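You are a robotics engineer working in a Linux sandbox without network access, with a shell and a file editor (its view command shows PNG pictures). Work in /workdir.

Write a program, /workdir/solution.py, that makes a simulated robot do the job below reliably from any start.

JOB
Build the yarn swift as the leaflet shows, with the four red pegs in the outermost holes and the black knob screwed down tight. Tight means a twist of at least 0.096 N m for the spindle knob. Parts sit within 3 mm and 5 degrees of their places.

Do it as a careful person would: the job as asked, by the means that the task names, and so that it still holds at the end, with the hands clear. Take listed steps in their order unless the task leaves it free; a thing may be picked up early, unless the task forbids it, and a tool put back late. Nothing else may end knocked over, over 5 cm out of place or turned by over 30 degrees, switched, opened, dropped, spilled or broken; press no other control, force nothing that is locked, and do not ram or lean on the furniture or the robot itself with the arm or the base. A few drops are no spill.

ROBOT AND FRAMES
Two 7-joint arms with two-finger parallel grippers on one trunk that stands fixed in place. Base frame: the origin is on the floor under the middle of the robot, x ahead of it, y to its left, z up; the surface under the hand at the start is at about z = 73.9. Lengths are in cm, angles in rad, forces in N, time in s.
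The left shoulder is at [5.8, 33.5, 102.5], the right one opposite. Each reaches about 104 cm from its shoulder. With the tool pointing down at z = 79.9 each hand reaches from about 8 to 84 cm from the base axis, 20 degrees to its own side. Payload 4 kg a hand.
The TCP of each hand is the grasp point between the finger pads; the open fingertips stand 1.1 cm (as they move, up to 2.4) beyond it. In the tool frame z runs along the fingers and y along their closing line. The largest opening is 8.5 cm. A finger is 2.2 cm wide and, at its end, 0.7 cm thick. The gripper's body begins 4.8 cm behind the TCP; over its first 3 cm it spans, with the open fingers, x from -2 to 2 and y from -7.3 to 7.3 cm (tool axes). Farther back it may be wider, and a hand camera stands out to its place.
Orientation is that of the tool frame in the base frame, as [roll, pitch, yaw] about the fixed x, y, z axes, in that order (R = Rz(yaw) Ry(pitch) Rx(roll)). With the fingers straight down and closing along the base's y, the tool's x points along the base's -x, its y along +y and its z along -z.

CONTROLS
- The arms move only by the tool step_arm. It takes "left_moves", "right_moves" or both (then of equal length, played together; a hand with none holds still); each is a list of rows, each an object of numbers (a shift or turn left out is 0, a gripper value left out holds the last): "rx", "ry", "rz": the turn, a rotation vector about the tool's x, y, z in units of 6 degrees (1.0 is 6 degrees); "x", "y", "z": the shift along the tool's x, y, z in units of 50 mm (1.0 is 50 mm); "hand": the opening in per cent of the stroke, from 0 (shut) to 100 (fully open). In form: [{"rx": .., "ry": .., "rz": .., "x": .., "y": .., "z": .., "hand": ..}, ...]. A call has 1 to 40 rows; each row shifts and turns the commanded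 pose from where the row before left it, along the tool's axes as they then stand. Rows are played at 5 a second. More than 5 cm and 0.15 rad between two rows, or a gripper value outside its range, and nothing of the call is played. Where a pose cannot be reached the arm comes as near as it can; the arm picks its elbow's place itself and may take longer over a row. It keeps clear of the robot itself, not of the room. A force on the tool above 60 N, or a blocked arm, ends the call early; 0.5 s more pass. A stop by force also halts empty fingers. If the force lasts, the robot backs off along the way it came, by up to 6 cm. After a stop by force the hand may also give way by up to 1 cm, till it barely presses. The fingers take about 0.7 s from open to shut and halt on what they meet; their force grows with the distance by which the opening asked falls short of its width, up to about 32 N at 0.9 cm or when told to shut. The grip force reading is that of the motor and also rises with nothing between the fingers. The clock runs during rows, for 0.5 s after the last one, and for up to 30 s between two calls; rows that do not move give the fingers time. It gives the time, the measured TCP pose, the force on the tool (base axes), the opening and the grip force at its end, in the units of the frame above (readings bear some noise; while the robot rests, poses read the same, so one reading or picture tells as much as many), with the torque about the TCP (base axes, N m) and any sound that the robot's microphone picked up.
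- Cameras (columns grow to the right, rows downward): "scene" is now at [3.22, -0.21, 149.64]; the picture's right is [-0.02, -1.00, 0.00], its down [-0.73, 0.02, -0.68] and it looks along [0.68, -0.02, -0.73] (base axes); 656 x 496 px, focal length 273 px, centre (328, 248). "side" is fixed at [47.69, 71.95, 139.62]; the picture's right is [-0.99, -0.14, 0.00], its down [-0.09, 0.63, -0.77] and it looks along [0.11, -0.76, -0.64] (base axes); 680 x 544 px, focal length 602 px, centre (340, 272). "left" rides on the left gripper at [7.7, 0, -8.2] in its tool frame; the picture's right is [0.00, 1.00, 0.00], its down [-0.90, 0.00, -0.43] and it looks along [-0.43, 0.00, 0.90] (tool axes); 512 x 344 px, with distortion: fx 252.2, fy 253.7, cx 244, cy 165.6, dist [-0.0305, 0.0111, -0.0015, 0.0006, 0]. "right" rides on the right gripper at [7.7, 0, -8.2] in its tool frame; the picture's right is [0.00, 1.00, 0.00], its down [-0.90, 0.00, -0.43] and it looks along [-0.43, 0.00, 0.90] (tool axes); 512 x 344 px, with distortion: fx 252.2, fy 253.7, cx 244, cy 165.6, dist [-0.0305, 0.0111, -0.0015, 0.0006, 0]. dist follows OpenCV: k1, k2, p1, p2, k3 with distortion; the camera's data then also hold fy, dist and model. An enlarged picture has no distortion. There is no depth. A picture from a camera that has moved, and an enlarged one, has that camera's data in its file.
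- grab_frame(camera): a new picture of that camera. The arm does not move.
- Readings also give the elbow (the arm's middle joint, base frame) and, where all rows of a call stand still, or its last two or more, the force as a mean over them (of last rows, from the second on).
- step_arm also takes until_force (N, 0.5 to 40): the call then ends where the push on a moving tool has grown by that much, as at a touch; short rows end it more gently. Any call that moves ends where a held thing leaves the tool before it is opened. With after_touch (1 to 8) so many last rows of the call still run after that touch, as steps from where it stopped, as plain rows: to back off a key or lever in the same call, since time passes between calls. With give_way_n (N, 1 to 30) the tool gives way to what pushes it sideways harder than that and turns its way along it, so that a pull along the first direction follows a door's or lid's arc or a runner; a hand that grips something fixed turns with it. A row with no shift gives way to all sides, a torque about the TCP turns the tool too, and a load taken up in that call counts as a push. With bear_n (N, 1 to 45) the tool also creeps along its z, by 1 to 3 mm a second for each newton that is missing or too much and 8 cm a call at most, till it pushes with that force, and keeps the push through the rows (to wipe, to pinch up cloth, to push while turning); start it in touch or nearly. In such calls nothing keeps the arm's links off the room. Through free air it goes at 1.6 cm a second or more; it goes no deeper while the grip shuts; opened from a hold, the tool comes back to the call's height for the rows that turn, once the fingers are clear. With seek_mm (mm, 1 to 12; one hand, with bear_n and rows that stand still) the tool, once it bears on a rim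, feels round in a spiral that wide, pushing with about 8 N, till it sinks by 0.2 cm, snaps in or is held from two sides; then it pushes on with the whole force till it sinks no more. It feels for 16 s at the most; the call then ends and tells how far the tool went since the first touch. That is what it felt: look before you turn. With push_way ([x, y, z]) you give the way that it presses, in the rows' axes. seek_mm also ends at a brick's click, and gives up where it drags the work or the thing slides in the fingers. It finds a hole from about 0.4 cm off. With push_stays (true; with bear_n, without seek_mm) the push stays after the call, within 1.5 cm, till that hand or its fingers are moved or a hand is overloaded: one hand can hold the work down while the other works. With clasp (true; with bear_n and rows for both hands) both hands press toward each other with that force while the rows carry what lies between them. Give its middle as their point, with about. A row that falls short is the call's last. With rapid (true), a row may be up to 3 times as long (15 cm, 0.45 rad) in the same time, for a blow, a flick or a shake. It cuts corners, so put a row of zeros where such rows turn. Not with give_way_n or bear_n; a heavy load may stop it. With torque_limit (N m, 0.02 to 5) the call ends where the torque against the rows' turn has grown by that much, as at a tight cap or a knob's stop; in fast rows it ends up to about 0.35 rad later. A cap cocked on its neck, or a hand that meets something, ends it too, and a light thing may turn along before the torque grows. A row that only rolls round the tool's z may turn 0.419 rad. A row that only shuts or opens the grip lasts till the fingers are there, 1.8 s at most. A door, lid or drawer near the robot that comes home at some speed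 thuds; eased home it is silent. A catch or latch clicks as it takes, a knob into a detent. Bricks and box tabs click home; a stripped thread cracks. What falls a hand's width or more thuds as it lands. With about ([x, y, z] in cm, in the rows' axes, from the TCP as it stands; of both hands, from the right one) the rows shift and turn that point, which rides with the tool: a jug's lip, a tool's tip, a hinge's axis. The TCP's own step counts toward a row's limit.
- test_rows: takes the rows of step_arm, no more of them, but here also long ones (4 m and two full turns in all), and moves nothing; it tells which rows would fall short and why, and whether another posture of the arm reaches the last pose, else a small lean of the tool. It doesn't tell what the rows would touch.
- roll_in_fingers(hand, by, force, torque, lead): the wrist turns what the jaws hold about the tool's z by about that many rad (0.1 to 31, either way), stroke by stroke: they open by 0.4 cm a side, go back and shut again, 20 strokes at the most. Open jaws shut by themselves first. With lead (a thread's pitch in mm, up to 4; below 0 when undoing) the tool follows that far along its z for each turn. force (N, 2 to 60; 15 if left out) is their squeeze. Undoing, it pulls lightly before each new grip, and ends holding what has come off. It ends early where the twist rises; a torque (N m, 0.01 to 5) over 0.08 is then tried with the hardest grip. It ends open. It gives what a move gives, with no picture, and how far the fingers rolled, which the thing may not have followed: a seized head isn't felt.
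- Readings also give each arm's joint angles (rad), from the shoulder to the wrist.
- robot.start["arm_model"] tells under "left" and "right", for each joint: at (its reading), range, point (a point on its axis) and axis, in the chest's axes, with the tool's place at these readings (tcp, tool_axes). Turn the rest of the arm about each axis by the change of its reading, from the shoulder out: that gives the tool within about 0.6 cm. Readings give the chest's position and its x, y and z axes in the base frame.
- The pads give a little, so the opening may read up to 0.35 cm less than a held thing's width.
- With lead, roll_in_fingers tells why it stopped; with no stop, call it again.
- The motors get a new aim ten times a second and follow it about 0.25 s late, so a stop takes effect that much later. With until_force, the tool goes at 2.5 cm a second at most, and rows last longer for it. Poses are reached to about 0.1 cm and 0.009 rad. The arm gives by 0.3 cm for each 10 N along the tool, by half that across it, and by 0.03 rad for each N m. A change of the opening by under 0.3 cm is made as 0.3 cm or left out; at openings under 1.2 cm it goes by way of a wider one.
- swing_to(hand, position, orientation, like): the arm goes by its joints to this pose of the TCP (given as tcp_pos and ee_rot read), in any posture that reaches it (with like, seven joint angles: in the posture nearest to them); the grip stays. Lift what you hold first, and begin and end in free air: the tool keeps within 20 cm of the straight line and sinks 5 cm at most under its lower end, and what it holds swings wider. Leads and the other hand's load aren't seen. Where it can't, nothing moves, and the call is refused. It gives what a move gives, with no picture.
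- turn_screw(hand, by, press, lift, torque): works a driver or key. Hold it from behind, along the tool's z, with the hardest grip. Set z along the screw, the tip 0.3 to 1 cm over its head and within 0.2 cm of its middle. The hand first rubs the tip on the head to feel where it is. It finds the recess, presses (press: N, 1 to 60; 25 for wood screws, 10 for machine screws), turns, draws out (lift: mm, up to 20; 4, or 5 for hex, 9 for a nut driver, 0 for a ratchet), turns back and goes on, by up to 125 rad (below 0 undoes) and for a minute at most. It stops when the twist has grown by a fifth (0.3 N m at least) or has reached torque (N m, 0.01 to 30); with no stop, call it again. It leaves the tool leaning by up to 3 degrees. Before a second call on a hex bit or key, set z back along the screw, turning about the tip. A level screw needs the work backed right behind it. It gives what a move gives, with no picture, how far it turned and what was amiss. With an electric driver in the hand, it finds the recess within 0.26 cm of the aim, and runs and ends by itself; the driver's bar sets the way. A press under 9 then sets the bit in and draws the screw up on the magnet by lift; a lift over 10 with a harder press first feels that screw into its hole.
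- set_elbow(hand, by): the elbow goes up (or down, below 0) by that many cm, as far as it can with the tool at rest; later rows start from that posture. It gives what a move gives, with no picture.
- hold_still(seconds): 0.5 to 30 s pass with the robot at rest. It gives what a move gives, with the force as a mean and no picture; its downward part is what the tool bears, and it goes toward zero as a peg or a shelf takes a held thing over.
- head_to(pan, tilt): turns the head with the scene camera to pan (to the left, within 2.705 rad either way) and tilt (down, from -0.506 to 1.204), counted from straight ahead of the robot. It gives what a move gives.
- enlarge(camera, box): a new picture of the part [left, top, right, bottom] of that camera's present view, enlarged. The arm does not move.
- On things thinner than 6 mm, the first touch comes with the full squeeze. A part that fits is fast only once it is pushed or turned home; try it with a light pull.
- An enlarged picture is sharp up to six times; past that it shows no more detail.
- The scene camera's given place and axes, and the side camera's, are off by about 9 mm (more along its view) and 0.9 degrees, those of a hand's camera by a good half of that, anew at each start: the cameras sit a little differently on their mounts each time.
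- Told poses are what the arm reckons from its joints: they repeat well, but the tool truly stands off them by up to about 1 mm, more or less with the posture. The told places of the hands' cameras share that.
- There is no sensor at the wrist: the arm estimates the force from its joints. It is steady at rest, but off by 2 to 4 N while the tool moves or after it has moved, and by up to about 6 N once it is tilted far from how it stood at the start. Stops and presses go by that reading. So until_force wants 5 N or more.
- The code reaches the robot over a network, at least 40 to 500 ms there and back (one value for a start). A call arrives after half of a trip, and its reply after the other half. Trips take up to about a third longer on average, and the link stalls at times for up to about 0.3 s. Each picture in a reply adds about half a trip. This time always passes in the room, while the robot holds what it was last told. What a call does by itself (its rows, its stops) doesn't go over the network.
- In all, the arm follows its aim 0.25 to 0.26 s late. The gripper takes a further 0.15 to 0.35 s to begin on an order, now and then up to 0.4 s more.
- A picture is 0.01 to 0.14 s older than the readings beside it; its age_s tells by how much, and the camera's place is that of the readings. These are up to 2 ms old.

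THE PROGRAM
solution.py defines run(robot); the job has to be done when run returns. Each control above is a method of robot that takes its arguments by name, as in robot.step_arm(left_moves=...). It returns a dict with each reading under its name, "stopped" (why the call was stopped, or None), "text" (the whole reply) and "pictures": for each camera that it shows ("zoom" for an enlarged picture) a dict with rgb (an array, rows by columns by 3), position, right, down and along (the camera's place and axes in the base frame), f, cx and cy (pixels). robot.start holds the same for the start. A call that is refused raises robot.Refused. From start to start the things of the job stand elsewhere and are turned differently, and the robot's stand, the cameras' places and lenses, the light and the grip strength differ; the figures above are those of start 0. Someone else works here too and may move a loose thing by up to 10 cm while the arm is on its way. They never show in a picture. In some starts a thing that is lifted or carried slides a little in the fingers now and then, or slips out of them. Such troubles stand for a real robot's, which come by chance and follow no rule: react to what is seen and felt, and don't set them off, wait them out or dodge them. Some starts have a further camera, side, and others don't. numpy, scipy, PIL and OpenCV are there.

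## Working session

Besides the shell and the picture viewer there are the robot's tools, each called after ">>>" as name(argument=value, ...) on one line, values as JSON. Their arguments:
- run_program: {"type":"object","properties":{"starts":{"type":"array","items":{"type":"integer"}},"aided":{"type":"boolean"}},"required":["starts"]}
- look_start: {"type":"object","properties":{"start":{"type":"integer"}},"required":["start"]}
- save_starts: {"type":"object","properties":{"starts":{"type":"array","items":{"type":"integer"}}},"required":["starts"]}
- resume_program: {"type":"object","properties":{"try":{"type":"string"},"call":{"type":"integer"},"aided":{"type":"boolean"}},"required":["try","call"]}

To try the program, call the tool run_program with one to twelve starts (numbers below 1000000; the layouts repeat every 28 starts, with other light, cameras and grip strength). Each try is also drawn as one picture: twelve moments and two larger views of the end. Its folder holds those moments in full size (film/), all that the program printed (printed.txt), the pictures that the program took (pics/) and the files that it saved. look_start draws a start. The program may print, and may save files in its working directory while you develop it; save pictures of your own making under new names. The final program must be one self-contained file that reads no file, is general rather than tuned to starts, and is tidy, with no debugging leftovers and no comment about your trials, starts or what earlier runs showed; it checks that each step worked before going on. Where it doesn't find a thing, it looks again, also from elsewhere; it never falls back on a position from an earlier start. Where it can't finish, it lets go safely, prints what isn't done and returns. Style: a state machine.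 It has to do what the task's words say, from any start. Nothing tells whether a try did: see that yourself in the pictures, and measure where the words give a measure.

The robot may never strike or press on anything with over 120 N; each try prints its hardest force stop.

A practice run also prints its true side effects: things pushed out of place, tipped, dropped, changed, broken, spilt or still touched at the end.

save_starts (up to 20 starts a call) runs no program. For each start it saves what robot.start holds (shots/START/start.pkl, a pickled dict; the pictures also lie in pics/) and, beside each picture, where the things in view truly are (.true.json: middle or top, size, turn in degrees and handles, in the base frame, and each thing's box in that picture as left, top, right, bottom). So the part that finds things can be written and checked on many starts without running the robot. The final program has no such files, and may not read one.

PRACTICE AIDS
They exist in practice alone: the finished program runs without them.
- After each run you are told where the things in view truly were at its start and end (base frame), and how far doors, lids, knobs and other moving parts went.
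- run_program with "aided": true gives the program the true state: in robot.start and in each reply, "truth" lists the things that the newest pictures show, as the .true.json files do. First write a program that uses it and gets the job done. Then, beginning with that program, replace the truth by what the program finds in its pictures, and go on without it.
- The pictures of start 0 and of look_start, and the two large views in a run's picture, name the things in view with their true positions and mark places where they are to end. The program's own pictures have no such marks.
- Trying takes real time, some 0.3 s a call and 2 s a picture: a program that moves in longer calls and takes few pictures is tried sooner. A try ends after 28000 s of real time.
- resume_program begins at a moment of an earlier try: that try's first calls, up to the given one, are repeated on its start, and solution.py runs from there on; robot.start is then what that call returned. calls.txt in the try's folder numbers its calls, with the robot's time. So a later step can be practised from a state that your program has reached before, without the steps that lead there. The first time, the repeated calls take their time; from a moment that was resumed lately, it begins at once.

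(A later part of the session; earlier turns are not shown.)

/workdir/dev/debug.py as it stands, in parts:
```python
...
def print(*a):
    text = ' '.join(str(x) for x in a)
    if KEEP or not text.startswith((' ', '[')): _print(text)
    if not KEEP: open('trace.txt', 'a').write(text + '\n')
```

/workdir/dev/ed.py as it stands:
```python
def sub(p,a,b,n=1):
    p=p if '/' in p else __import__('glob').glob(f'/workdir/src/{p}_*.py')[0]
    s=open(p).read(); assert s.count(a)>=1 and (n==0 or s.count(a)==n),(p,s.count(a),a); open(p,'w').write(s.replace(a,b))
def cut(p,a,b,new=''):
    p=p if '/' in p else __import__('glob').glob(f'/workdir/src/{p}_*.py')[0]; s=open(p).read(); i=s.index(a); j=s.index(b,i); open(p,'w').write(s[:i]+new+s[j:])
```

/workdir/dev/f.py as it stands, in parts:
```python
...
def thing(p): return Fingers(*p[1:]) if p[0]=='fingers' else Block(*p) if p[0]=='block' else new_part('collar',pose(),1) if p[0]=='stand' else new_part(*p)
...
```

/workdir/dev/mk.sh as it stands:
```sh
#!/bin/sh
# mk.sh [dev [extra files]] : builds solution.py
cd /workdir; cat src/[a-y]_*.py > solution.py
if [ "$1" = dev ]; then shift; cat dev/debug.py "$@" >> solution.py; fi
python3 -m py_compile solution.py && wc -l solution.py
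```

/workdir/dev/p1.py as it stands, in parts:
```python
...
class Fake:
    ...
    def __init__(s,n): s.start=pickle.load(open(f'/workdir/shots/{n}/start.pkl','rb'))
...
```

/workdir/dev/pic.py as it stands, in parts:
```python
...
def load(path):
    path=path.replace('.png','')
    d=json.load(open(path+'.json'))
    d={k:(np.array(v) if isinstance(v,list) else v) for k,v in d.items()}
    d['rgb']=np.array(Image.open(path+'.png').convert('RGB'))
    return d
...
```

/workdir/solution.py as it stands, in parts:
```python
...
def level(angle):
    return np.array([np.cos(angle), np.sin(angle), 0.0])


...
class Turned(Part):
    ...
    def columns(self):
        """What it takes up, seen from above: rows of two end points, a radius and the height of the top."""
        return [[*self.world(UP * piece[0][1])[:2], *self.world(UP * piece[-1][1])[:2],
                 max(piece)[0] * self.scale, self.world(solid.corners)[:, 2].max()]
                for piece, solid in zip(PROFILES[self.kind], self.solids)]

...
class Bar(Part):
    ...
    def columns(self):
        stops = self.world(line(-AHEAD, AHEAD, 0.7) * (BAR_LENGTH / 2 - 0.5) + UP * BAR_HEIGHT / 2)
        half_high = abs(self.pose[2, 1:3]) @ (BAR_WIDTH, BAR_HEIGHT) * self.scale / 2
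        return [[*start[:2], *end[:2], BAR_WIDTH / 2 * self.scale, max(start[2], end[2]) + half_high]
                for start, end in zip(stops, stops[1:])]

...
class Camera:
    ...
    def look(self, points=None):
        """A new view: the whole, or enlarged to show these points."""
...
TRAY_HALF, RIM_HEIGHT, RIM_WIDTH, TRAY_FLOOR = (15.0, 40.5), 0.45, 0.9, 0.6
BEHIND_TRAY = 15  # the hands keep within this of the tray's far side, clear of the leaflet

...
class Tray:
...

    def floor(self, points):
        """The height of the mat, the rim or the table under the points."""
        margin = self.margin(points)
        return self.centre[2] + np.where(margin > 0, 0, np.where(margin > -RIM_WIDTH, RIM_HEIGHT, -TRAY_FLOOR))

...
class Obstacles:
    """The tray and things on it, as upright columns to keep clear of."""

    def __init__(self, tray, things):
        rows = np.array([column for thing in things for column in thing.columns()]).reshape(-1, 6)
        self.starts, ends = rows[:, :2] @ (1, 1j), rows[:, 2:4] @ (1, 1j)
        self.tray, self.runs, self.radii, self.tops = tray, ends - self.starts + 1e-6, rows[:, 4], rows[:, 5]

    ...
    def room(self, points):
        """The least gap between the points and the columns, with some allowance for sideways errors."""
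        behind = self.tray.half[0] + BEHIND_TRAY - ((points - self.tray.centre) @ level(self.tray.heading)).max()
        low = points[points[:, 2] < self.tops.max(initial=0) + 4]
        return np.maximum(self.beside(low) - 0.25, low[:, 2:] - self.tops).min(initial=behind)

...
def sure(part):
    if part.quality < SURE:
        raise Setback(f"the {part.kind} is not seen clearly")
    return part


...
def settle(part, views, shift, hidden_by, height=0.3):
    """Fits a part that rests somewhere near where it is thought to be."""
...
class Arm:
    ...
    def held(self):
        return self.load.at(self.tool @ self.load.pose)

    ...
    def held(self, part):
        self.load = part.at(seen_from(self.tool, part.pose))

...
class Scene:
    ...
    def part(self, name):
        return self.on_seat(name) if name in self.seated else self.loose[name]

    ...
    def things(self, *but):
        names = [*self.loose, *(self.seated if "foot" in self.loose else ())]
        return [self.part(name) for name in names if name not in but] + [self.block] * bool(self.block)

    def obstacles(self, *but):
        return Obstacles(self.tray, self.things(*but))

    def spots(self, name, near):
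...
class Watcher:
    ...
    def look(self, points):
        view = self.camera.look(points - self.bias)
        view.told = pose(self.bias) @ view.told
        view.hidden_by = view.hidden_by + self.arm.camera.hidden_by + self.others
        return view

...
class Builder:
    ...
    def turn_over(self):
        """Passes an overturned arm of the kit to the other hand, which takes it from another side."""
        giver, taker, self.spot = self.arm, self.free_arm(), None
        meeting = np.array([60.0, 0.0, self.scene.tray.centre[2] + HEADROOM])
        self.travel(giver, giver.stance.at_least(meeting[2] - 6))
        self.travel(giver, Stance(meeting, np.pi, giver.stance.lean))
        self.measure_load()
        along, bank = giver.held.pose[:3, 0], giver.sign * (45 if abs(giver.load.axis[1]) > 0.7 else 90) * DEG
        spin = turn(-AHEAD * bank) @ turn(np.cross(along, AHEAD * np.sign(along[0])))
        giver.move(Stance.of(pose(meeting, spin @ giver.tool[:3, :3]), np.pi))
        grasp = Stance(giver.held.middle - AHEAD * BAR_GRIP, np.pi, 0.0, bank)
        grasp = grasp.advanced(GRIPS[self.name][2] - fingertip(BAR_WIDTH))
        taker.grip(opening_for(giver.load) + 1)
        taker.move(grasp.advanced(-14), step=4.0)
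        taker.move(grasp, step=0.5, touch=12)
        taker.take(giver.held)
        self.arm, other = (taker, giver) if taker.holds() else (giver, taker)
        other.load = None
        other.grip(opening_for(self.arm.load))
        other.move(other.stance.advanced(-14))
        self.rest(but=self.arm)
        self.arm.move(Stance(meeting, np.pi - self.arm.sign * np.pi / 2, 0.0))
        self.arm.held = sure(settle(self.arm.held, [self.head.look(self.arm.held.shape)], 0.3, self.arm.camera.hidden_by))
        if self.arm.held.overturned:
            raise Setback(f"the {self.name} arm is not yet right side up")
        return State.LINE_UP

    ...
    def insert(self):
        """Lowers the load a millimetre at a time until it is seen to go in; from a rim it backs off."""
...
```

```bash
cd /workdir && python3 - <<'E'
import json,glob,numpy as np
for s in range(56,76):
    f=sorted(glob.glob(f'shots/{s}/pics/*scene*.true.json'))
    if not f: continue
    T=json.load(open(f[0]))
    T=T if isinstance(T,list) else T.get('things',T)
    if s==56:
        for t in T: print(t)
    tr=[t for t in T if 'tray' in t['name']]; lf=[t for t in T if 'leaf' in t['name'] or 'stand' in t['name']]
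    if tr and lf:
        a=np.radians(tr[0]['yaw']); d=np.array(lf[0]['centre'])-tr[0]['centre']
        print(s, tr[0]['centre'], tr[0]['yaw'], lf[0]['centre'], lf[0]['size'], lf[0]['yaw'], (d@[np.cos(a),np.sin(a),0]).round(1),(d@[-np.sin(a),np.cos(a),0]).round(1))
E
```

```text
{'name': 'swift foot', 'centre': [67.4, -1.4, 78.0], 'size': [14.3, 14.3, 7.0], 'yaw': -96.0, 'tilt': 0, 'foot_top_z': [74.5, 81.5], 'box': [322, 264, 366, 301]}
{'name': 'bearing collar', 'centre': [60.8, -29.8, 75.3], 'size': [3.2, 3.1, 1.5], 'yaw': -61.0, 'tilt': 0, 'foot_top_z': [74.5, 76.0], 'box': [429, 296, 441, 307]}
{'name': 'pale swift arm', 'centre': [50.0, 12.4, 75.4], 'size': [42.1, 3.1, 1.7], 'yaw': 82.0, 'tilt': 0, 'foot_top_z': [74.5, 76.2], 'box': [224, 310, 369, 345]}
{'name': 'dark swift arm', 'centre': [53.6, -18.7, 75.4], 'size': [42.1, 3.1, 1.7], 'yaw': -96.0, 'tilt': 0, 'foot_top_z': [74.5, 76.2], 'box': [331, 306, 479, 336]}
{'name': 'red swift peg', 'centre': [68.8, 33.0, 79.0], 'size': [1.8, 1.8, 8.6], 'yaw': -96.0, 'tilt': 0, 'foot_top_z': [74.7, 83.3], 'box': [234, 258, 243, 277]}
{'name': 'red swift peg', 'centre': [74.5, 32.4, 79.0], 'size': [1.8, 1.8, 8.6], 'yaw': -96.0, 'tilt': 0, 'foot_top_z': [74.7, 83.3], 'box': [243, 247, 249, 264]}
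{'name': 'red swift peg', 'centre': [68.2, 27.3, 79.0], 'size': [1.8, 1.8, 8.6], 'yaw': -96.0, 'tilt': 0, 'foot_top_z': [74.7, 83.3], 'box': [251, 260, 260, 279]}
{'name': 'red swift peg', 'centre': [73.9, 26.7, 79.0], 'size': [1.8, 1.8, 8.6], 'yaw': -96.0, 'tilt': 0, 'foot_top_z': [74.7, 83.3], 'box': [257, 248, 265, 266]}
{'name': 'spindle knob', 'centre': [58.3, -34.8, 75.9], 'size': [3.2, 3.2, 2.9], 'yaw': -104.0, 'tilt': 0, 'foot_top_z': [74.5, 77.4], 'box': [449, 301, 461, 313]}
{'name': 'green project tray', 'centre': [61.4, -0.8, 74.9], 'size': [82.2, 31.5, 2.0], 'yaw': -96.0, 'tilt': 0, 'foot_top_z': [73.9, 75.9], 'box': [196, 252, 490, 366]}
```

View /workdir/start0/pics/000_side.png

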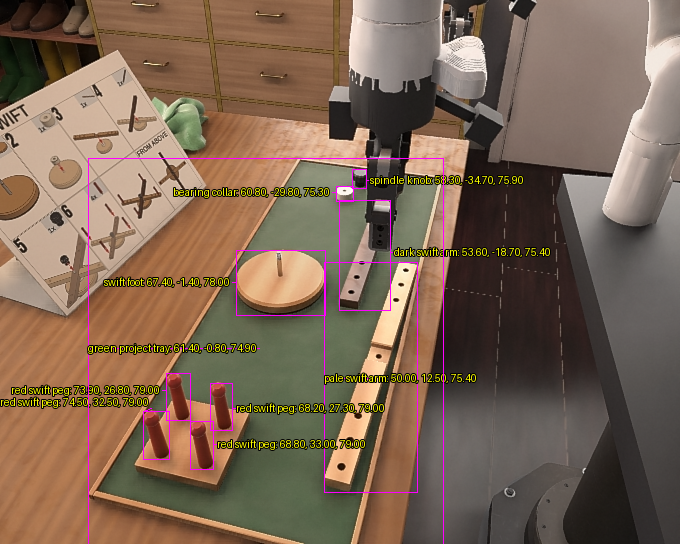

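```bash
cd /workdir && python3 - <<'E'
import sys; sys.path.insert(0,'dev')
from ed import *
sub('e','''BEHIND_TRAY = 15  # the hands keep within this of the tray's far side, clear of the leaflet''',
 '''BEHIND_TRAY = 15  # unless a part lies farther, the hands keep within this of the tray's far side, clear of the leaflet''')
sub('e','''    def floor(self, points):
        """The height of the mat''','''    def behind(self, points):
        """How far beyond the far side the farthest of the points lies."""
        return ((points - self.centre) @ level(self.heading)).max() - self.half[0]

    def floor(self, points):
        """The height of the mat''')
sub('e','''    def __init__(self, tray, things):
        rows = np.array([column for thing in things for column in thing.columns()]).reshape(-1, 6)
        self.starts, ends = rows[:, :2] @ (1, 1j), rows[:, 2:4] @ (1, 1j)
''','''    def __init__(self, tray, things, behind=BEHIND_TRAY):
        rows = np.array([column for thing in things for column in thing.columns()]).reshape(-1, 6)
        self.starts, ends, self.behind = rows[:, :2] @ (1, 1j), rows[:, 2:4] @ (1, 1j), behind
''')
sub('e','''        behind = self.tray.half[0] + BEHIND_TRAY - ((points - self.tray.centre) @ level(self.tray.heading)).max()
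''','''        behind = self.behind - self.tray.behind(points)
''')
sub('h','''        return Obstacles(self.tray, self.things(*but))
''','''        strays = (self.tray.behind(part.middle) + 4 for part in self.loose.values())
        return Obstacles(self.tray, self.things(*but), max([BEHIND_TRAY, *strays]))
''')
sub('k','''        self.arm.held = sure(settle(self.arm.held, [self.head.look(self.arm.held.shape)], 0.3, self.arm.camera.hidden_by))
''','''        view = self.head.look(self.arm.held.shape)
        self.arm.held = sure(settle(self.arm.held, [view], 0.3, self.arm.camera.hidden_by))
''')
E
dev/mk.sh && awk 'length>120{print FILENAME": "FNR}' solution.py; dev/mk.sh dev; rm -rf dev/src_036; cp -r src dev/src_036; cat dev/p1.py | head -40; df -h /workdir | tail -1; du -sh runs
```

```text
2167 solution.py
2287 solution.py
"""planner dry run on the true layouts"""
exec(open('/workdir/dev/h.py').read())
class Fake:
    Refused=KeyError
    def test_rows(s,**k): return {'text':'every row is in reach'}
    def __init__(s,n): s.start=pickle.load(open(f'/workdir/shots/{n}/start.pkl','rb'))
def world(n):
    B=Builder(Fake(n)); e=shot_truth(n); s=tscale([e]); B.calibrated=True
    T=Tray.__new__(Tray); S=B.scene=Scene(T,s)
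    for k in('foot','collar','pale','dark','knob'): S.loose[k]=tpart(tr(e,k)[0],k,s)
    for i,t in enumerate(tr(e,'peg')): S.loose[f'peg {i+1}']=tpart(t,'peg',s)
    f=tr(e,'foot')[0]; T.heading=(f['yaw']+90)*DEG; T.centre=S.loose['foot'].place-6*level(T.heading); T.half=np.array([14.85,40.1])*s
    S.note_block()
    for a in B.arms: a.stance=a.rest
    return B
def uv(B,p): return ((p-B.scene.tray.centre)@turn(UP*B.scene.tray.heading))[:2].round(0).astype(int).tolist()
def dry(B,tag,upto=None):
    t0=time.time(); out=[]; S=B.scene
    for _ in range(14):
        st=B.choose()
        if st is State.TIGHTEN: S.tight=True; out.append('screw %.0f'%min(a.span(S.loose['foot'].place) for a in B.arms)); continue
        if st is State.DETOUR: B.aim=lambda *a: False; st=B.detour(); out.append('DETOUR')
        if st is not State.FETCH or (upto and B.name.startswith(upto)): break
        c,arm,g,p=B.route().transfers(S.loose[B.name],B.goal())[0]
        w=''
        if not B.spot:
            seat=SEATS[B.name]; m=seat.mouth(S.part(seat.base)); L=lookouts(B.arms[arm is B.arms[0]],m,p.heading,S.tray,S.things(B.name))
            w=' W%.0f/%.0f/%d'%(nearest(L[0].heading-p.heading-np.pi/2,0,np.pi)/DEG,length((L[0].place-m)[:2]),len(L)) if L else ' WNONE'
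        out.append('%s%s %s%.0f/%.0f c%.1f'%(B.name.replace(' ',''),uv(B,B.spot.place) if B.spot else '',arm.side[0],g.lean/DEG,p.lean/DEG,c)+w)
        if B.spot: S.loose[B.name]=B.goal()
        else: S.forget(B.name); S.seated.append(B.name)
    if tag is not None: print(tag,' | '.join(out),'%.1fs'%(time.time()-t0))
if __name__=='__main__' and sys.argv[0].endswith('p1.py'):
  for n in [int(x) for x in sys.argv[1:]] or range(20):
    try: dry(world(n),n)
    except Setback as x: print(n,'FAIL',x)
/dev/vda        252G   22G   60G  27% /
20G	runs
```

```bash
cd /workdir && timeout 500 python3 dev/p1.py 0 1 2 3 2>&1 | cut -c1-400; tail -5 solution.py
```

```text
0 foot[-1, 12] l-8/-8 c1.1 | collar r-8/-8 c3.2 W0/26/35 | pale l-8/-8 c3.9 W-15/40/32 | dark l0/0 c3.4 W-5/26/32 | knob r-8/-8 c1.1 W-10/26/35 | screw 59 | peg1 l-15/-15 c1.1 W-30/26/15 | peg2 l-15/-15 c1.0 W30/26/47 | peg3 l-15/-15 c1.1 W10/26/27 | peg4 l-15/-15 c0.8 W0/26/29 2.4s
1 foot[0, 15] r0/0 c0.9 | collar r0/0 c2.5 W0/26/34 | pale l0/0 c2.0 W-5/26/30 | dark r0/0 c4.3 W-25/47/33 | knob r-8/-8 c1.1 W0/26/34 | screw 64 | peg1 r-22/-22 c1.3 W-20/26/23 | peg2 l-15/-15 c0.8 W-10/26/26 | peg4 l-22/-22 c1.4 W10/33/13 | peg3 l-15/-15 c1.0 W20/26/47 2.2s
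2 foot[-2, 17] r0/0 c0.9 | collar r0/0 c2.4 W-10/26/34 | pale r0/0 c1.9 W-25/47/34 | dark r0/0 c4.0 W-5/26/34 | knob r0/0 c0.8 W-10/26/34 | screw 62 | peg1 l-22/-22 c1.3 W20/26/18 | peg2 r-15/-15 c0.9 W-30/26/50 | peg3 r-22/-22 c1.2 W-20/26/26 | peg4 l-15/-15 c0.8 W-10/26/30 2.7s
3 collar r0/0 c2.5 W0/26/33 | pale l0/0 c2.1 W30/33/31 | dark r0/0 c3.4 W-10/26/30 | knob r0/0 c0.8 W0/26/33 | screw 65 | peg1 l-22/-22 c1.2 W-30/26/12 | peg2 l-15/-15 c0.9 W20/33/44 | peg3 l-34/-34 c3.0 W0/26/25 | peg4 l-15/-15 c0.9 W10/26/30 2.2s
_print = print
def print(*a):
    text = ' '.join(str(x) for x in a)
    if KEEP or not text.startswith((' ', '[')): _print(text)
    if not KEEP: open('trace.txt', 'a').write(text + '\n')
```

>>> run_program(starts=[37,99,158,159,67,152,85,60,112,119,145,62], aided=true)

```text
start 37: the program ran to its end; ended at 1286 s after 910 calls; force stops 0; side effects: none; picture: runs/040_start37/film.png
truly, at the start (base frame, cm): swift foot middle [74.4, 14.7, 77.2], turned -86.0 degrees; bearing collar middle [73.7, -16.5, 74.4], turned 155.0 degrees; pale swift arm middle [55.2, 32.4, 74.5], turned -86.0 degrees; dark swift arm middle [63.6, -4.7, 74.5], turned -86.0 degrees; red swift peg middle [70.1, 49.2, 78.2], turned -86.0 degrees; red swift peg middle [75.9, 49.5, 78.2], turned -86.0 degrees; red swift peg middle [70.5, 43.4, 78.2], turned -86.0 degrees; red swift peg middle [76.2, 43.8, 78.2], turned -86.0 degrees; spindle knob middle [71.8, -10.6, 75.1], turned 107.0 degrees
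truly, at the end (base frame, cm): swift foot middle [66.5, 25.9, 77.2], turned -104.0 degrees; bearing collar middle [66.4, 26.0, 76.7], turned 138.0 degrees; pale swift arm middle [66.5, 25.9, 78.4], turned -70.0 degrees; dark swift arm middle [66.5, 26.0, 78.3], turned 20.0 degrees; red swift peg middle [48.4, 19.5, 82.3], turned -85.0 degrees; red swift peg middle [73.0, 7.8, 82.3], turned -87.0 degrees; red swift peg middle [84.7, 32.5, 82.3], turned -87.0 degrees; red swift peg middle [60.0, 44.1, 82.3], turned -86.0 degrees; spindle knob middle [66.5, 25.9, 80.8], turned -2.0 degrees
line_up: the pale is not in the hand
line_up: the pale is not in the hand
The yarn swift is built.

start 99: the program ran to its end; ended at 945 s after 847 calls; force stops 0; side effects: none; picture: runs/040_start99/film.png
truly, at the start (base frame, cm): swift foot middle [70.6, 18.6, 78.0], turned -77.0 degrees; bearing collar middle [80.9, -9.3, 75.3], turned -178.0 degrees; pale swift arm middle [49.1, 32.7, 75.4], turned -77.0 degrees; dark swift arm middle [63.1, -2.1, 75.4], turned -77.0 degrees; red swift peg middle [60.9, 51.4, 79.0], turned -77.0 degrees; red swift peg middle [66.5, 52.7, 79.0], turned -77.0 degrees; red swift peg middle [62.2, 45.8, 79.0], turned -77.0 degrees; red swift peg middle [67.7, 47.1, 79.0], turned -77.0 degrees; spindle knob middle [72.5, -17.4, 76.0], turned 130.0 degrees; green project tray middle [64.7, 17.2, 75.0], turned -77.0 degrees
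truly, at the end (base frame, cm): swift foot middle [70.4, 18.7, 78.0], turned -85.0 degrees; bearing collar middle [70.4, 18.8, 77.6], turned -112.0 degrees; pale swift arm middle [70.4, 18.7, 79.2], turned -40.0 degrees; dark swift arm middle [70.5, 18.7, 79.1], turned 50.0 degrees; red swift peg middle [58.2, 4.3, 83.0], turned -128.0 degrees; red swift peg middle [84.9, 6.4, 83.1], turned -76.0 degrees; red swift peg middle [82.7, 33.2, 83.0], turned -78.0 degrees; red swift peg middle [56.0, 31.0, 83.1], turned -77.0 degrees; spindle knob middle [70.4, 18.7, 81.6], turned -19.0 degrees
The yarn swift is built.

start 158: the program ran to its end; ended at 1315 s after 816 calls; force stops 0; side effects: none; picture: runs/040_start158/film.png
truly, at the start (base frame, cm): swift foot middle [70.7, 16.8, 77.3], turned -78.0 degrees; bearing collar middle [77.2, -4.8, 74.6], turned -54.0 degrees; pale swift arm middle [49.1, 31.2, 74.7], turned -78.0 degrees; dark swift arm middle [63.0, -4.0, 74.7], turned -78.0 degrees; red swift peg middle [61.2, 50.0, 78.3], turned -78.0 degrees; red swift peg middle [66.8, 51.2, 78.3], turned -78.0 degrees; red swift peg middle [62.4, 44.4, 78.3], turned -78.0 degrees; red swift peg middle [68.0, 45.6, 78.3], turned -78.0 degrees; spindle knob middle [80.7, -11.5, 75.2], turned -160.0 degrees; green project tray middle [64.8, 15.5, 74.2], turned -78.0 degrees
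truly, at the end (base frame, cm): swift foot middle [70.6, 16.9, 77.3], turned -80.0 degrees; bearing collar middle [70.6, 16.9, 76.9], turned -49.0 degrees; pale swift arm middle [70.6, 17.0, 78.5], turned -36.0 degrees; dark swift arm middle [70.5, 16.9, 78.5], turned 54.0 degrees; red swift peg middle [81.8, 32.4, 82.4], turned -79.0 degrees; red swift peg middle [86.0, 5.6, 82.4], turned -77.0 degrees; red swift peg middle [59.3, 1.5, 82.4], turned -129.0 degrees; red swift peg middle [55.1, 28.3, 82.4], turned -77.0 degrees; spindle knob middle [70.6, 16.9, 80.9], turned -127.0 degrees
fetch: the collar is not in the hand
The yarn swift is built.

start 159: the program ran to its end; ended at 1419 s after 855 calls; force stops 0; side effects: none; picture: runs/040_start159/film.png
truly, at the start (base frame, cm): swift foot middle [71.6, 10.6, 79.0], turned -81.0 degrees; bearing collar middle [80.5, -22.4, 76.1], turned -111.0 degrees; pale swift arm middle [50.5, 26.6, 76.2], turned -81.0 degrees; dark swift arm middle [62.8, -10.2, 76.2], turned -81.0 degrees; red swift peg middle [64.0, 45.2, 80.0], turned -81.0 degrees; red swift peg middle [69.8, 46.1, 80.0], turned -81.0 degrees; red swift peg middle [64.9, 39.4, 80.0], turned -81.0 degrees; red swift peg middle [70.7, 40.3, 80.0], turned -81.0 degrees; spindle knob middle [58.3, -14.4, 76.8], turned 78.0 degrees; green project tray middle [65.7, 9.7, 75.8], turned -81.0 degrees
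truly, at the end (base frame, cm): swift foot middle [62.7, 21.2, 79.0], turned -90.0 degrees; bearing collar middle [62.7, 21.2, 78.5], turned -61.0 degrees; pale swift arm middle [62.7, 21.3, 80.2], turned -56.0 degrees; dark swift arm middle [62.7, 21.3, 80.1], turned 34.0 degrees; red swift peg middle [79.0, 32.3, 84.2], turned -82.0 degrees; red swift peg middle [46.4, 10.4, 84.2], turned -79.0 degrees; red swift peg middle [51.7, 37.6, 84.2], turned -80.0 degrees; red swift peg middle [73.7, 5.1, 84.2], turned -82.0 degrees; spindle knob middle [62.7, 21.2, 82.7], turned 55.0 degrees
The yarn swift is built.

start 67: the program ran to its end; ended at 951 s after 771 calls; force stops 0; side effects: none; picture: runs/040_start67/film.png
truly, at the start (base frame, cm): swift foot middle [63.3, -0.1, 77.3], turned -87.0 degrees; bearing collar middle [63.9, -23.8, 74.6], turned -167.0 degrees; pale swift arm middle [44.5, 17.1, 74.7], turned -87.0 degrees; dark swift arm middle [52.6, -19.0, 74.7], turned -87.0 degrees; red swift peg middle [59.0, 33.5, 78.2], turned -87.0 degrees; red swift peg middle [64.7, 33.8, 78.2], turned -87.0 degrees; red swift peg middle [59.4, 27.8, 78.2], turned -87.0 degrees; red swift peg middle [65.0, 28.2, 78.2], turned -87.0 degrees; spindle knob middle [69.3, -38.4, 75.2], turned -3.0 degrees; green project tray middle [57.3, -0.5, 74.2], turned -87.0 degrees
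truly, at the end (base frame, cm): swift foot middle [63.1, -0.1, 77.3], turned -90.0 degrees; bearing collar middle [63.1, -0.1, 76.8], turned -160.0 degrees; pale swift arm middle [63.1, -0.1, 78.4], turned -48.0 degrees; dark swift arm middle [63.1, -0.1, 78.4], turned -138.0 degrees; red swift peg middle [77.1, 12.4, 82.2], turned -87.0 degrees; red swift peg middle [50.7, 13.9, 82.2], turned -87.0 degrees; red swift peg middle [49.1, -12.6, 82.2], turned -156.0 degrees; red swift peg middle [75.6, -14.1, 82.2], turned -86.0 degrees; spindle knob middle [63.1, -0.1, 80.8], turned 53.0 degrees
The yarn swift is built.

start 152: the program ran to its end; ended at 1254 s after 973 calls; force stops 0; side effects: none; picture: runs/040_start152/film.png
truly, at the start (base frame, cm): swift foot middle [76.6, 15.4, 78.6], turned -82.0 degrees; bearing collar middle [76.8, -16.6, 75.9], turned -14.0 degrees; pale swift arm middle [56.1, 31.3, 76.0], turned -82.0 degrees; dark swift arm middle [67.5, -4.8, 76.0], turned -82.0 degrees; red swift peg middle [69.4, 49.3, 79.6], turned -82.0 degrees; red swift peg middle [75.1, 50.1, 79.6], turned -82.0 degrees; red swift peg middle [70.3, 43.6, 79.6], turned -82.0 degrees; red swift peg middle [76.0, 44.4, 79.6], turned -82.0 degrees; spindle knob middle [73.2, -10.5, 76.5], turned 112.0 degrees
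truly, at the end (base frame, cm): swift foot middle [67.8, 25.0, 78.6], turned -89.0 degrees; bearing collar middle [67.8, 25.0, 78.2], turned -10.0 degrees; pale swift arm middle [67.8, 25.0, 79.8], turned -57.0 degrees; dark swift arm middle [67.8, 25.0, 79.8], turned 34.0 degrees; red swift peg middle [51.8, 14.3, 83.7], turned -88.0 degrees; red swift peg middle [57.3, 41.0, 83.7], turned -81.0 degrees; red swift peg middle [83.8, 35.6, 83.7], turned -91.0 degrees; red swift peg middle [78.4, 8.9, 83.7], turned -150.0 degrees; spindle knob middle [67.8, 25.0, 82.3], turned 14.0 degrees
line_up: the hand cannot set the peg 3 down
line_up: the hand cannot set the peg 3 down
The yarn swift is built.

start 85: the program ran to its end; ended at 1050 s after 890 calls; force stops 0; side effects: none; picture: runs/040_start85/film.png
truly, at the start (base frame, cm): swift foot middle [67.3, -11.6, 78.8], turned -98.0 degrees; bearing collar middle [64.5, -33.8, 76.0], turned -43.0 degrees; pale swift arm middle [53.0, 9.9, 76.1], turned 81.0 degrees; dark swift arm middle [52.9, -28.6, 76.1], turned -98.0 degrees; red swift peg middle [69.8, 23.1, 79.8], turned -98.0 degrees; red swift peg middle [75.6, 22.3, 79.8], turned -98.0 degrees; red swift peg middle [69.1, 17.4, 79.8], turned -98.0 degrees; red swift peg middle [74.8, 16.6, 79.8], turned -98.0 degrees; spindle knob middle [59.8, -44.3, 76.7], turned -79.0 degrees; green project tray middle [61.4, -10.8, 75.7], turned -98.0 degrees
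truly, at the end (base frame, cm): swift foot middle [61.9, 2.9, 78.8], turned -96.0 degrees; bearing collar middle [61.9, 2.8, 78.3], turned -3.0 degrees; pale swift arm middle [61.9, 2.8, 80.0], turned -165.0 degrees; dark swift arm middle [61.9, 2.8, 79.9], turned -75.0 degrees; red swift peg middle [57.1, 21.4, 83.9], turned -97.0 degrees; red swift peg middle [43.3, -2.1, 83.9], turned -158.0 degrees; red swift peg middle [66.8, -15.9, 83.9], turned -101.0 degrees; red swift peg middle [80.5, 7.8, 83.9], turned -118.0 degrees; spindle knob middle [61.9, 2.9, 82.4], turned -115.0 degrees
The yarn swift is built.

start 60: the program ran to its end; ended at 1159 s after 797 calls; force stops 0; side effects: none; picture: runs/040_start60/film.png
truly, at the start (base frame, cm): swift foot middle [62.0, -11.8, 78.2], turned -93.0 degrees; bearing collar middle [58.3, -34.3, 75.5], turned 38.0 degrees; pale swift arm middle [45.4, 7.6, 75.6], turned -93.0 degrees; dark swift arm middle [49.1, -29.3, 75.6], turned -93.0 degrees; red swift peg middle [61.8, 22.1, 79.1], turned -93.0 degrees; red swift peg middle [67.4, 21.8, 79.1], turned -93.0 degrees; red swift peg middle [61.5, 16.5, 79.1], turned -93.0 degrees; red swift peg middle [67.1, 16.2, 79.1], turned -93.0 degrees; spindle knob middle [53.4, -46.6, 76.1], turned -179.0 degrees; green project tray middle [56.0, -11.4, 75.1], turned -93.0 degrees
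truly, at the end (base frame, cm): swift foot middle [55.7, 0.6, 78.2], turned -95.0 degrees; bearing collar middle [55.7, 0.6, 77.7], turned 79.0 degrees; pale swift arm middle [55.6, 0.6, 79.3], turned -75.0 degrees; dark swift arm middle [55.6, 0.6, 79.3], turned -165.0 degrees; red swift peg middle [73.8, 5.6, 83.1], turned -94.0 degrees; red swift peg middle [60.5, -17.5, 83.2], turned -94.0 degrees; red swift peg middle [37.5, -4.4, 83.1], turned -94.0 degrees; red swift peg middle [50.8, 18.8, 83.2], turned -94.0 degrees; spindle knob middle [55.7, 0.6, 81.7], turned -166.0 degrees
The yarn swift is built.

start 112: the program ran to its end; ended at 1169 s after 850 calls; force stops 0; side effects: none; picture: runs/040_start112/film.png
truly, at the start (base frame, cm): swift foot middle [67.4, -1.4, 78.0], turned -96.0 degrees; bearing collar middle [60.8, -29.8, 75.3], turned -61.0 degrees; pale swift arm middle [50.0, 12.4, 75.4], turned 82.0 degrees; dark swift arm middle [53.6, -18.7, 75.4], turned -96.0 degrees; red swift peg middle [68.8, 33.0, 79.0], turned -96.0 degrees; red swift peg middle [74.5, 32.4, 79.0], turned -96.0 degrees; red swift peg middle [68.2, 27.3, 79.0], turned -96.0 degrees; red swift peg middle [73.9, 26.7, 79.0], turned -96.0 degrees; spindle knob middle [58.3, -34.8, 75.9], turned -104.0 degrees; green project tray middle [61.4, -0.8, 74.9], turned -96.0 degrees
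truly, at the end (base frame, cm): swift foot middle [61.7, 10.0, 78.0], turned -105.0 degrees; bearing collar middle [61.7, 10.0, 77.6], turned -73.0 degrees; pale swift arm middle [61.7, 10.0, 79.2], turned 113.0 degrees; dark swift arm middle [61.6, 10.0, 79.2], turned -157.0 degrees; red swift peg middle [44.0, 2.6, 83.1], turned -156.0 degrees; red swift peg middle [69.2, -7.6, 83.1], turned -96.0 degrees; red swift peg middle [79.2, 17.5, 83.1], turned -105.0 degrees; red swift peg middle [54.2, 27.6, 83.1], turned -87.0 degrees; spindle knob middle [61.7, 10.0, 81.6], turned 178.0 degrees
The yarn swift is built.

start 119: the program ran to its end; ended at 985 s after 757 calls; force stops 0; side effects: none; picture: runs/040_start119/film.png
truly, at the start (base frame, cm): swift foot middle [64.8, -2.2, 78.5], turned -100.0 degrees; bearing collar middle [60.0, -25.8, 75.8], turned 140.0 degrees; pale swift arm middle [49.3, 16.0, 75.9], turned -100.0 degrees; dark swift arm middle [50.0, -18.3, 75.9], turned -100.0 degrees; red swift peg middle [68.3, 31.6, 79.4], turned -100.0 degrees; red swift peg middle [73.9, 30.6, 79.4], turned -100.0 degrees; red swift peg middle [67.3, 26.0, 79.4], turned -100.0 degrees; red swift peg middle [72.9, 25.0, 79.4], turned -100.0 degrees; spindle knob middle [55.5, -43.8, 75.9], turned 49.0 degrees; green project tray middle [58.8, -1.2, 75.4], turned -100.0 degrees
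truly, at the end (base frame, cm): swift foot middle [64.4, -2.4, 78.5], turned -114.0 degrees; bearing collar middle [64.3, -2.3, 78.0], turned 125.0 degrees; pale swift arm middle [64.4, -2.4, 79.6], turned -67.0 degrees; dark swift arm middle [64.3, -2.4, 79.6], turned -157.0 degrees; red swift peg middle [81.7, 4.8, 83.4], turned -100.0 degrees; red swift peg middle [71.6, -19.8, 83.5], turned -100.0 degrees; red swift peg middle [47.0, -9.7, 83.4], turned -170.0 degrees; red swift peg middle [57.1, 15.0, 83.5], turned -99.0 degrees; spindle knob middle [64.4, -2.4, 82.0], turned -65.0 degrees
The yarn swift is built.

start 145: the program ran to its end; ended at 1066 s after 855 calls; force stops 0; side effects: none; picture: runs/040_start145/film.png
truly, at the start (base frame, cm): swift foot middle [64.7, -5.7, 78.3], turned -96.0 degrees; bearing collar middle [55.9, -27.9, 75.4], turned 155.0 degrees; pale swift arm middle [48.6, 15.4, 75.5], turned -96.0 degrees; dark swift arm middle [50.5, -23.4, 75.5], turned -96.0 degrees; red swift peg middle [66.5, 29.7, 79.3], turned -96.0 degrees; red swift peg middle [72.4, 29.1, 79.3], turned -96.0 degrees; red swift peg middle [65.8, 23.9, 79.3], turned -96.0 degrees; red swift peg middle [71.7, 23.2, 79.3], turned -96.0 degrees; spindle knob middle [57.6, -42.3, 76.1], turned 30.0 degrees; green project tray middle [58.7, -5.0, 75.1], turned -96.0 degrees
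truly, at the end (base frame, cm): swift foot middle [58.7, 7.3, 78.3], turned -67.0 degrees; bearing collar middle [58.7, 7.3, 77.8], turned -159.0 degrees; pale swift arm middle [58.7, 7.2, 79.5], turned -80.0 degrees; dark swift arm middle [58.7, 7.2, 79.4], turned -170.0 degrees; red swift peg middle [78.1, 10.6, 83.5], turned -97.0 degrees; red swift peg middle [62.1, -12.1, 83.5], turned -96.0 degrees; red swift peg middle [39.2, 3.9, 83.5], turned -156.0 degrees; red swift peg middle [55.3, 26.6, 83.5], turned -97.0 degrees; spindle knob middle [58.7, 7.3, 82.0], turned -58.0 degrees
The yarn swift is built.

start 62: the program ran to its end; ended at 914 s after 744 calls; force stops 0; side effects: none; picture: runs/040_start62/film.png
truly, at the start (base frame, cm): swift foot middle [60.5, 17.3, 77.7], turned -87.0 degrees; bearing collar middle [64.7, -6.7, 74.9], turned 17.0 degrees; pale swift arm middle [41.4, 35.1, 75.0], turned -87.0 degrees; dark swift arm middle [49.6, -2.1, 75.0], turned -87.0 degrees; red swift peg middle [56.4, 51.9, 78.6], turned -87.0 degrees; red swift peg middle [62.2, 52.2, 78.6], turned -87.0 degrees; red swift peg middle [56.7, 46.1, 78.6], turned -87.0 degrees; red swift peg middle [62.5, 46.4, 78.6], turned -87.0 degrees; spindle knob middle [65.3, -12.8, 75.6], turned -110.0 degrees; green project tray middle [54.5, 17.0, 74.5], turned -87.0 degrees
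truly, at the end (base frame, cm): swift foot middle [60.3, 17.3, 77.7], turned -102.0 degrees; bearing collar middle [60.3, 17.3, 77.2], turned 1.0 degrees; pale swift arm middle [60.3, 17.3, 78.8], turned -55.0 degrees; dark swift arm middle [60.3, 17.3, 78.8], turned 35.0 degrees; red swift peg middle [44.4, 6.2, 82.8], turned -136.0 degrees; red swift peg middle [49.2, 33.2, 82.8], turned -87.0 degrees; red swift peg middle [76.1, 28.3, 82.8], turned -167.0 degrees; red swift peg middle [71.3, 1.5, 82.8], turned -157.0 degrees; spindle knob middle [60.3, 17.3, 81.3], turned 166.0 degrees
The yarn swift is built.
```

```bash
cd /workdir; grep -n -B22 -A12 "cannot set" runs/040_start152/trace.txt | cut -c1-220 | head -120
```

```text
287-   [677] #293 follow r peg q0.74 moved [-0.  0.  0.] err [ 0.06 -0.06 -0.02] tilt 0.3/1
288-   [677] #293 way [-0.03 -0.02  0.83] tcpz 84.64 pressed 0.02 tip [-0.1 -0.3] q[0.97 0.74]
289-   [680] #295 follow r peg q0.72 moved [-0.02 -0.    0.01] err [ 0.06 -0.04 -0.02] tilt 0.3/1
290-   [680] #295 way [-0.03 -0.    1.03] tcpz 84.44 pressed 0.01 tip [-0.1 -0.3] q[0.95 0.72]
291-   [683] #297 follow r peg q0.56 moved [ 0.02  0.   -0.01] err [ 0.06 -0.05  0.06] tilt 0.3/1
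292-   [683] #297 way [-0.06 -0.01  1.13] tcpz 84.33 pressed 0.02 tip [-0.1 -0.3] q[0.95 0.56]
293-   [686] #299 follow r peg q0.44 moved [ 0.03  0.01 -0.02] err [ 0.06 -0.07  0.07] tilt 0.3/1
294-   [686] #299 way [-0.07 -0.02  1.19] tcpz 84.24 pressed 0.05 tip [-0.1 -0.3] q[0.95 0.44]
295-[689] t=935.8 VERIFY peg 2 left
296-   [692] #300 __init__ r dark q0.91 moved [ 0.17  0.09 -0.15] err [ 0.09 -0.05 -0.11] tilt 0.5/0 dyaw -0.7
297-   watcher 38 cm, -0 deg
298-   [693] #301 height_of r peg q0.94 moved [0.01 0.01 0.05] err [ 0.05  0.17 -0.07] tilt 0.5/0
299-   => height over seat 0.05
300-[693] t=935.8 SURVEY peg 2 left
301-   [701] #302 sighting s pale q0.98 moved [0.07 0.07 0.07] err [-0.01 -0.07  0.11] tilt 0.2/0 dyaw -0.4
302-   [702] #303 sighting s dark q0.93 moved [ 0.08  0.08 -0.03] err [-0.   -0.06  0.01] tilt 0.4/0 dyaw 0.1
303-[705] t=949.0 CHOOSE peg 2 left
304-[706] t=949.0 FETCH peg 3 left
305-   grasp left [76.09 44.43 80.05] h31 l-15
306-   [712] #307 sight l peg q0.83 moved [-0.21 -0.18  0.02] err [-0.04 -0.08 -0.03] tilt 0.0/0
307-   [717] #308 sight_load l peg q0.81 moved [-0.01  0.01 -0.01] err [ 0.03 -0.1  -0.09] tilt 0.2/0
308-[717] t=970.7 LINE_UP peg 3 left
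309:line_up: the hand cannot set the peg 3 down
310-[717] t=970.7 RECOVER peg 3 left
311-[718] t=973.7 SET_DOWN peg 3 left spot [73.68 36.31 75.19] axis [0. 0. 1.]
312-   placing [73.66 36.32 79.98] h-13 l-15
313-   [724] #309 sight_load l peg q0.78 moved [-0.07  0.05 -0.06] err [-0.08 -0.01 -0.07] tilt 0.3/0
314-   placing [73.66 36.31 80.1 ] h-13 l-15
315-   [732] #310 sight l peg q0.90 moved [-0.04  0.02 -0.16] err [-0.01 -0.08  0.  ] tilt 0.0/0
316-[732] t=991.7 SURVEY peg 3 left spot [73.68 36.31 75.19] axis [0. 0. 1.]
317-   [737] #311 sighting s pale q0.99 moved [0.07 0.07 0.07] err [-0.01 -0.07  0.1 ] tilt 0.2/0 dyaw -0.5
318-   [738] #312 sighting s dark q0.93 moved [ 0.08  0.08 -0.03] err [ 0.   -0.06  0.01] tilt 0.4/0 dyaw 0.1
319-[742] t=998.3 CHOOSE peg 3 left spot [73.68 36.31 75.19] axis [0. 0. 1.]
320-[743] t=998.3 FETCH peg 3 left
321-   grasp left [73.59 36.34 79.9 ] h-13 l-15
322-   [748] #317 sight l peg q0.93 moved [ 0.01  0.   -0.02] err [ 0.01 -0.07 -0.02] tilt 0.0/0
323-   [753] #318 sight_load l peg q0.78 moved [-0.08  0.   -0.07] err [-0.04 -0.06 -0.08] tilt 0.6/0
324-[753] t=1019.4 LINE_UP peg 3 left
325:line_up: the hand cannot set the peg 3 down
326-[753] t=1019.4 RECOVER peg 3 left
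327-[754] t=1022.7 SET_DOWN peg 3 left spot [73.68 36.31 75.19] axis [0. 0. 1.]
328-   placing [73.73 36.3  79.96] h-13 l-15
329-   [758] #319 sight_load l peg q0.77 moved [-0.02  0.01 -0.05] err [-0.   -0.06 -0.1 ] tilt 0.6/0
330-   placing [73.72 36.29 80.02] h-13 l-15
331-   [765] #320 sight l peg q0.77 moved [0.02 0.01 0.28] err [0.08 0.   0.35] tilt 0.0/0
332-[765] t=1033.5 SURVEY peg 3 left spot [73.68 36.31 75.19] axis [0. 0. 1.]
333-   [770] #321 sighting s pale q0.99 moved [0.07 0.07 0.07] err [-0.   -0.07  0.1 ] tilt 0.2/0 dyaw -0.4
334-   [771] #322 sighting s dark q0.93 moved [ 0.08  0.08 -0.03] err [-0.   -0.06  0.01] tilt 0.4/0 dyaw 0.1
335-[775] t=1040.2 CHOOSE peg 3 left spot [73.68 36.31 75.19] axis [0. 0. 1.]
336-[776] t=1040.2 FETCH peg 3 left
337-   grasp left [73.58 36.3  80.25] h-3 l-15
```

```bash
cd /workdir && grep -n -B10 -A6 "not in the hand" runs/040_start37/trace.txt | cut -c1-220 | head -60
```

```text
52-   => height over seat -0.04
53-[153] t=209.6 SURVEY collar right
54-[168] t=226.2 CHOOSE collar right
55-[169] t=226.2 FETCH pale right
56-   grasp left [54.87 35.72 76.31] h-89 l0
57-   [174] #83 sight l pale q0.99 moved [ 0.04  0.04 -0.05] err [-0.08  0.06 -0.06] tilt 0.3/0 dyaw -0.4
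58-   [176] #84 fetch l pale q0.99 moved [ 0.02  0.02 -0.07] err [-0.06  0.06 -0.04] tilt 0.3/0 dyaw -0.5
59-[177] t=245.0 LINE_UP pale left
60-   placing [64.52 28.86 80.2 ] h-51 l-0
61-   [180] step_arm t=250.6 stopped in row 4 (left hand): the held thing left the tool; the commanded pose is now the  [] [54.98, 35.65, 85.66] [2.4, -0.4, -0.4] 0.0
62:line_up: the pale is not in the hand
63-[180] t=250.6 RECOVER pale left
64-[184] t=258.8 SURVEY pale left
65-   [196] #92 candidates s pale q0.94 moved [-0.79 -0.42  0.06] err [ 0.26  0.24 -0.57] tilt 1.4/0 dyaw 1.3
66-[196] t=264.9 CHOOSE pale left
67-[197] t=264.9 FETCH pale left
68-   grasp left [54.69 35.77 76.88] h-89 l0
69-   [203] #93 sight l pale q0.99 moved [ 0.32  0.32 -0.53] err [-0.14  0.1  -0.05] tilt 0.2/0 dyaw 0.3
70-   grasp left [55.07 36.07 76.35] h-90 l0
71-   [207] #94 sight l pale q0.99 moved [ 0.    0.01 -0.09] err [-0.13  0.09 -0.07] tilt 0.4/0 dyaw 0.3
72-   [209] #95 fetch l pale q0.99 moved [ 0.03  0.   -0.08] err [-0.1   0.07 -0.05] tilt 0.4/0 dyaw 0.2
73-[210] t=288.3 LINE_UP pale left
74-   placing [64.48 28.91 80.26] h-51 l-0
75-   [213] step_arm t=294.1 stopped in row 4 (left hand): the held thing left the tool; the commanded pose is now the  [] [55.17, 36.01, 85.84] [0.3, -0.3, -0.9] 0.0
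76:line_up: the pale is not in the hand
77-[213] t=294.1 RECOVER pale left
78-[217] t=302.3 SURVEY pale left
79-   [229] #103 candidates s pale q0.96 moved [-0.82 -0.54  0.11] err [ 0.2   0.23 -0.53] tilt 1.2/0 dyaw 0.9
80-[229] t=308.5 CHOOSE pale left
81-[230] t=308.5 FETCH pale left
82-   grasp left [55.19 29.62 76.66] h98 l0
```

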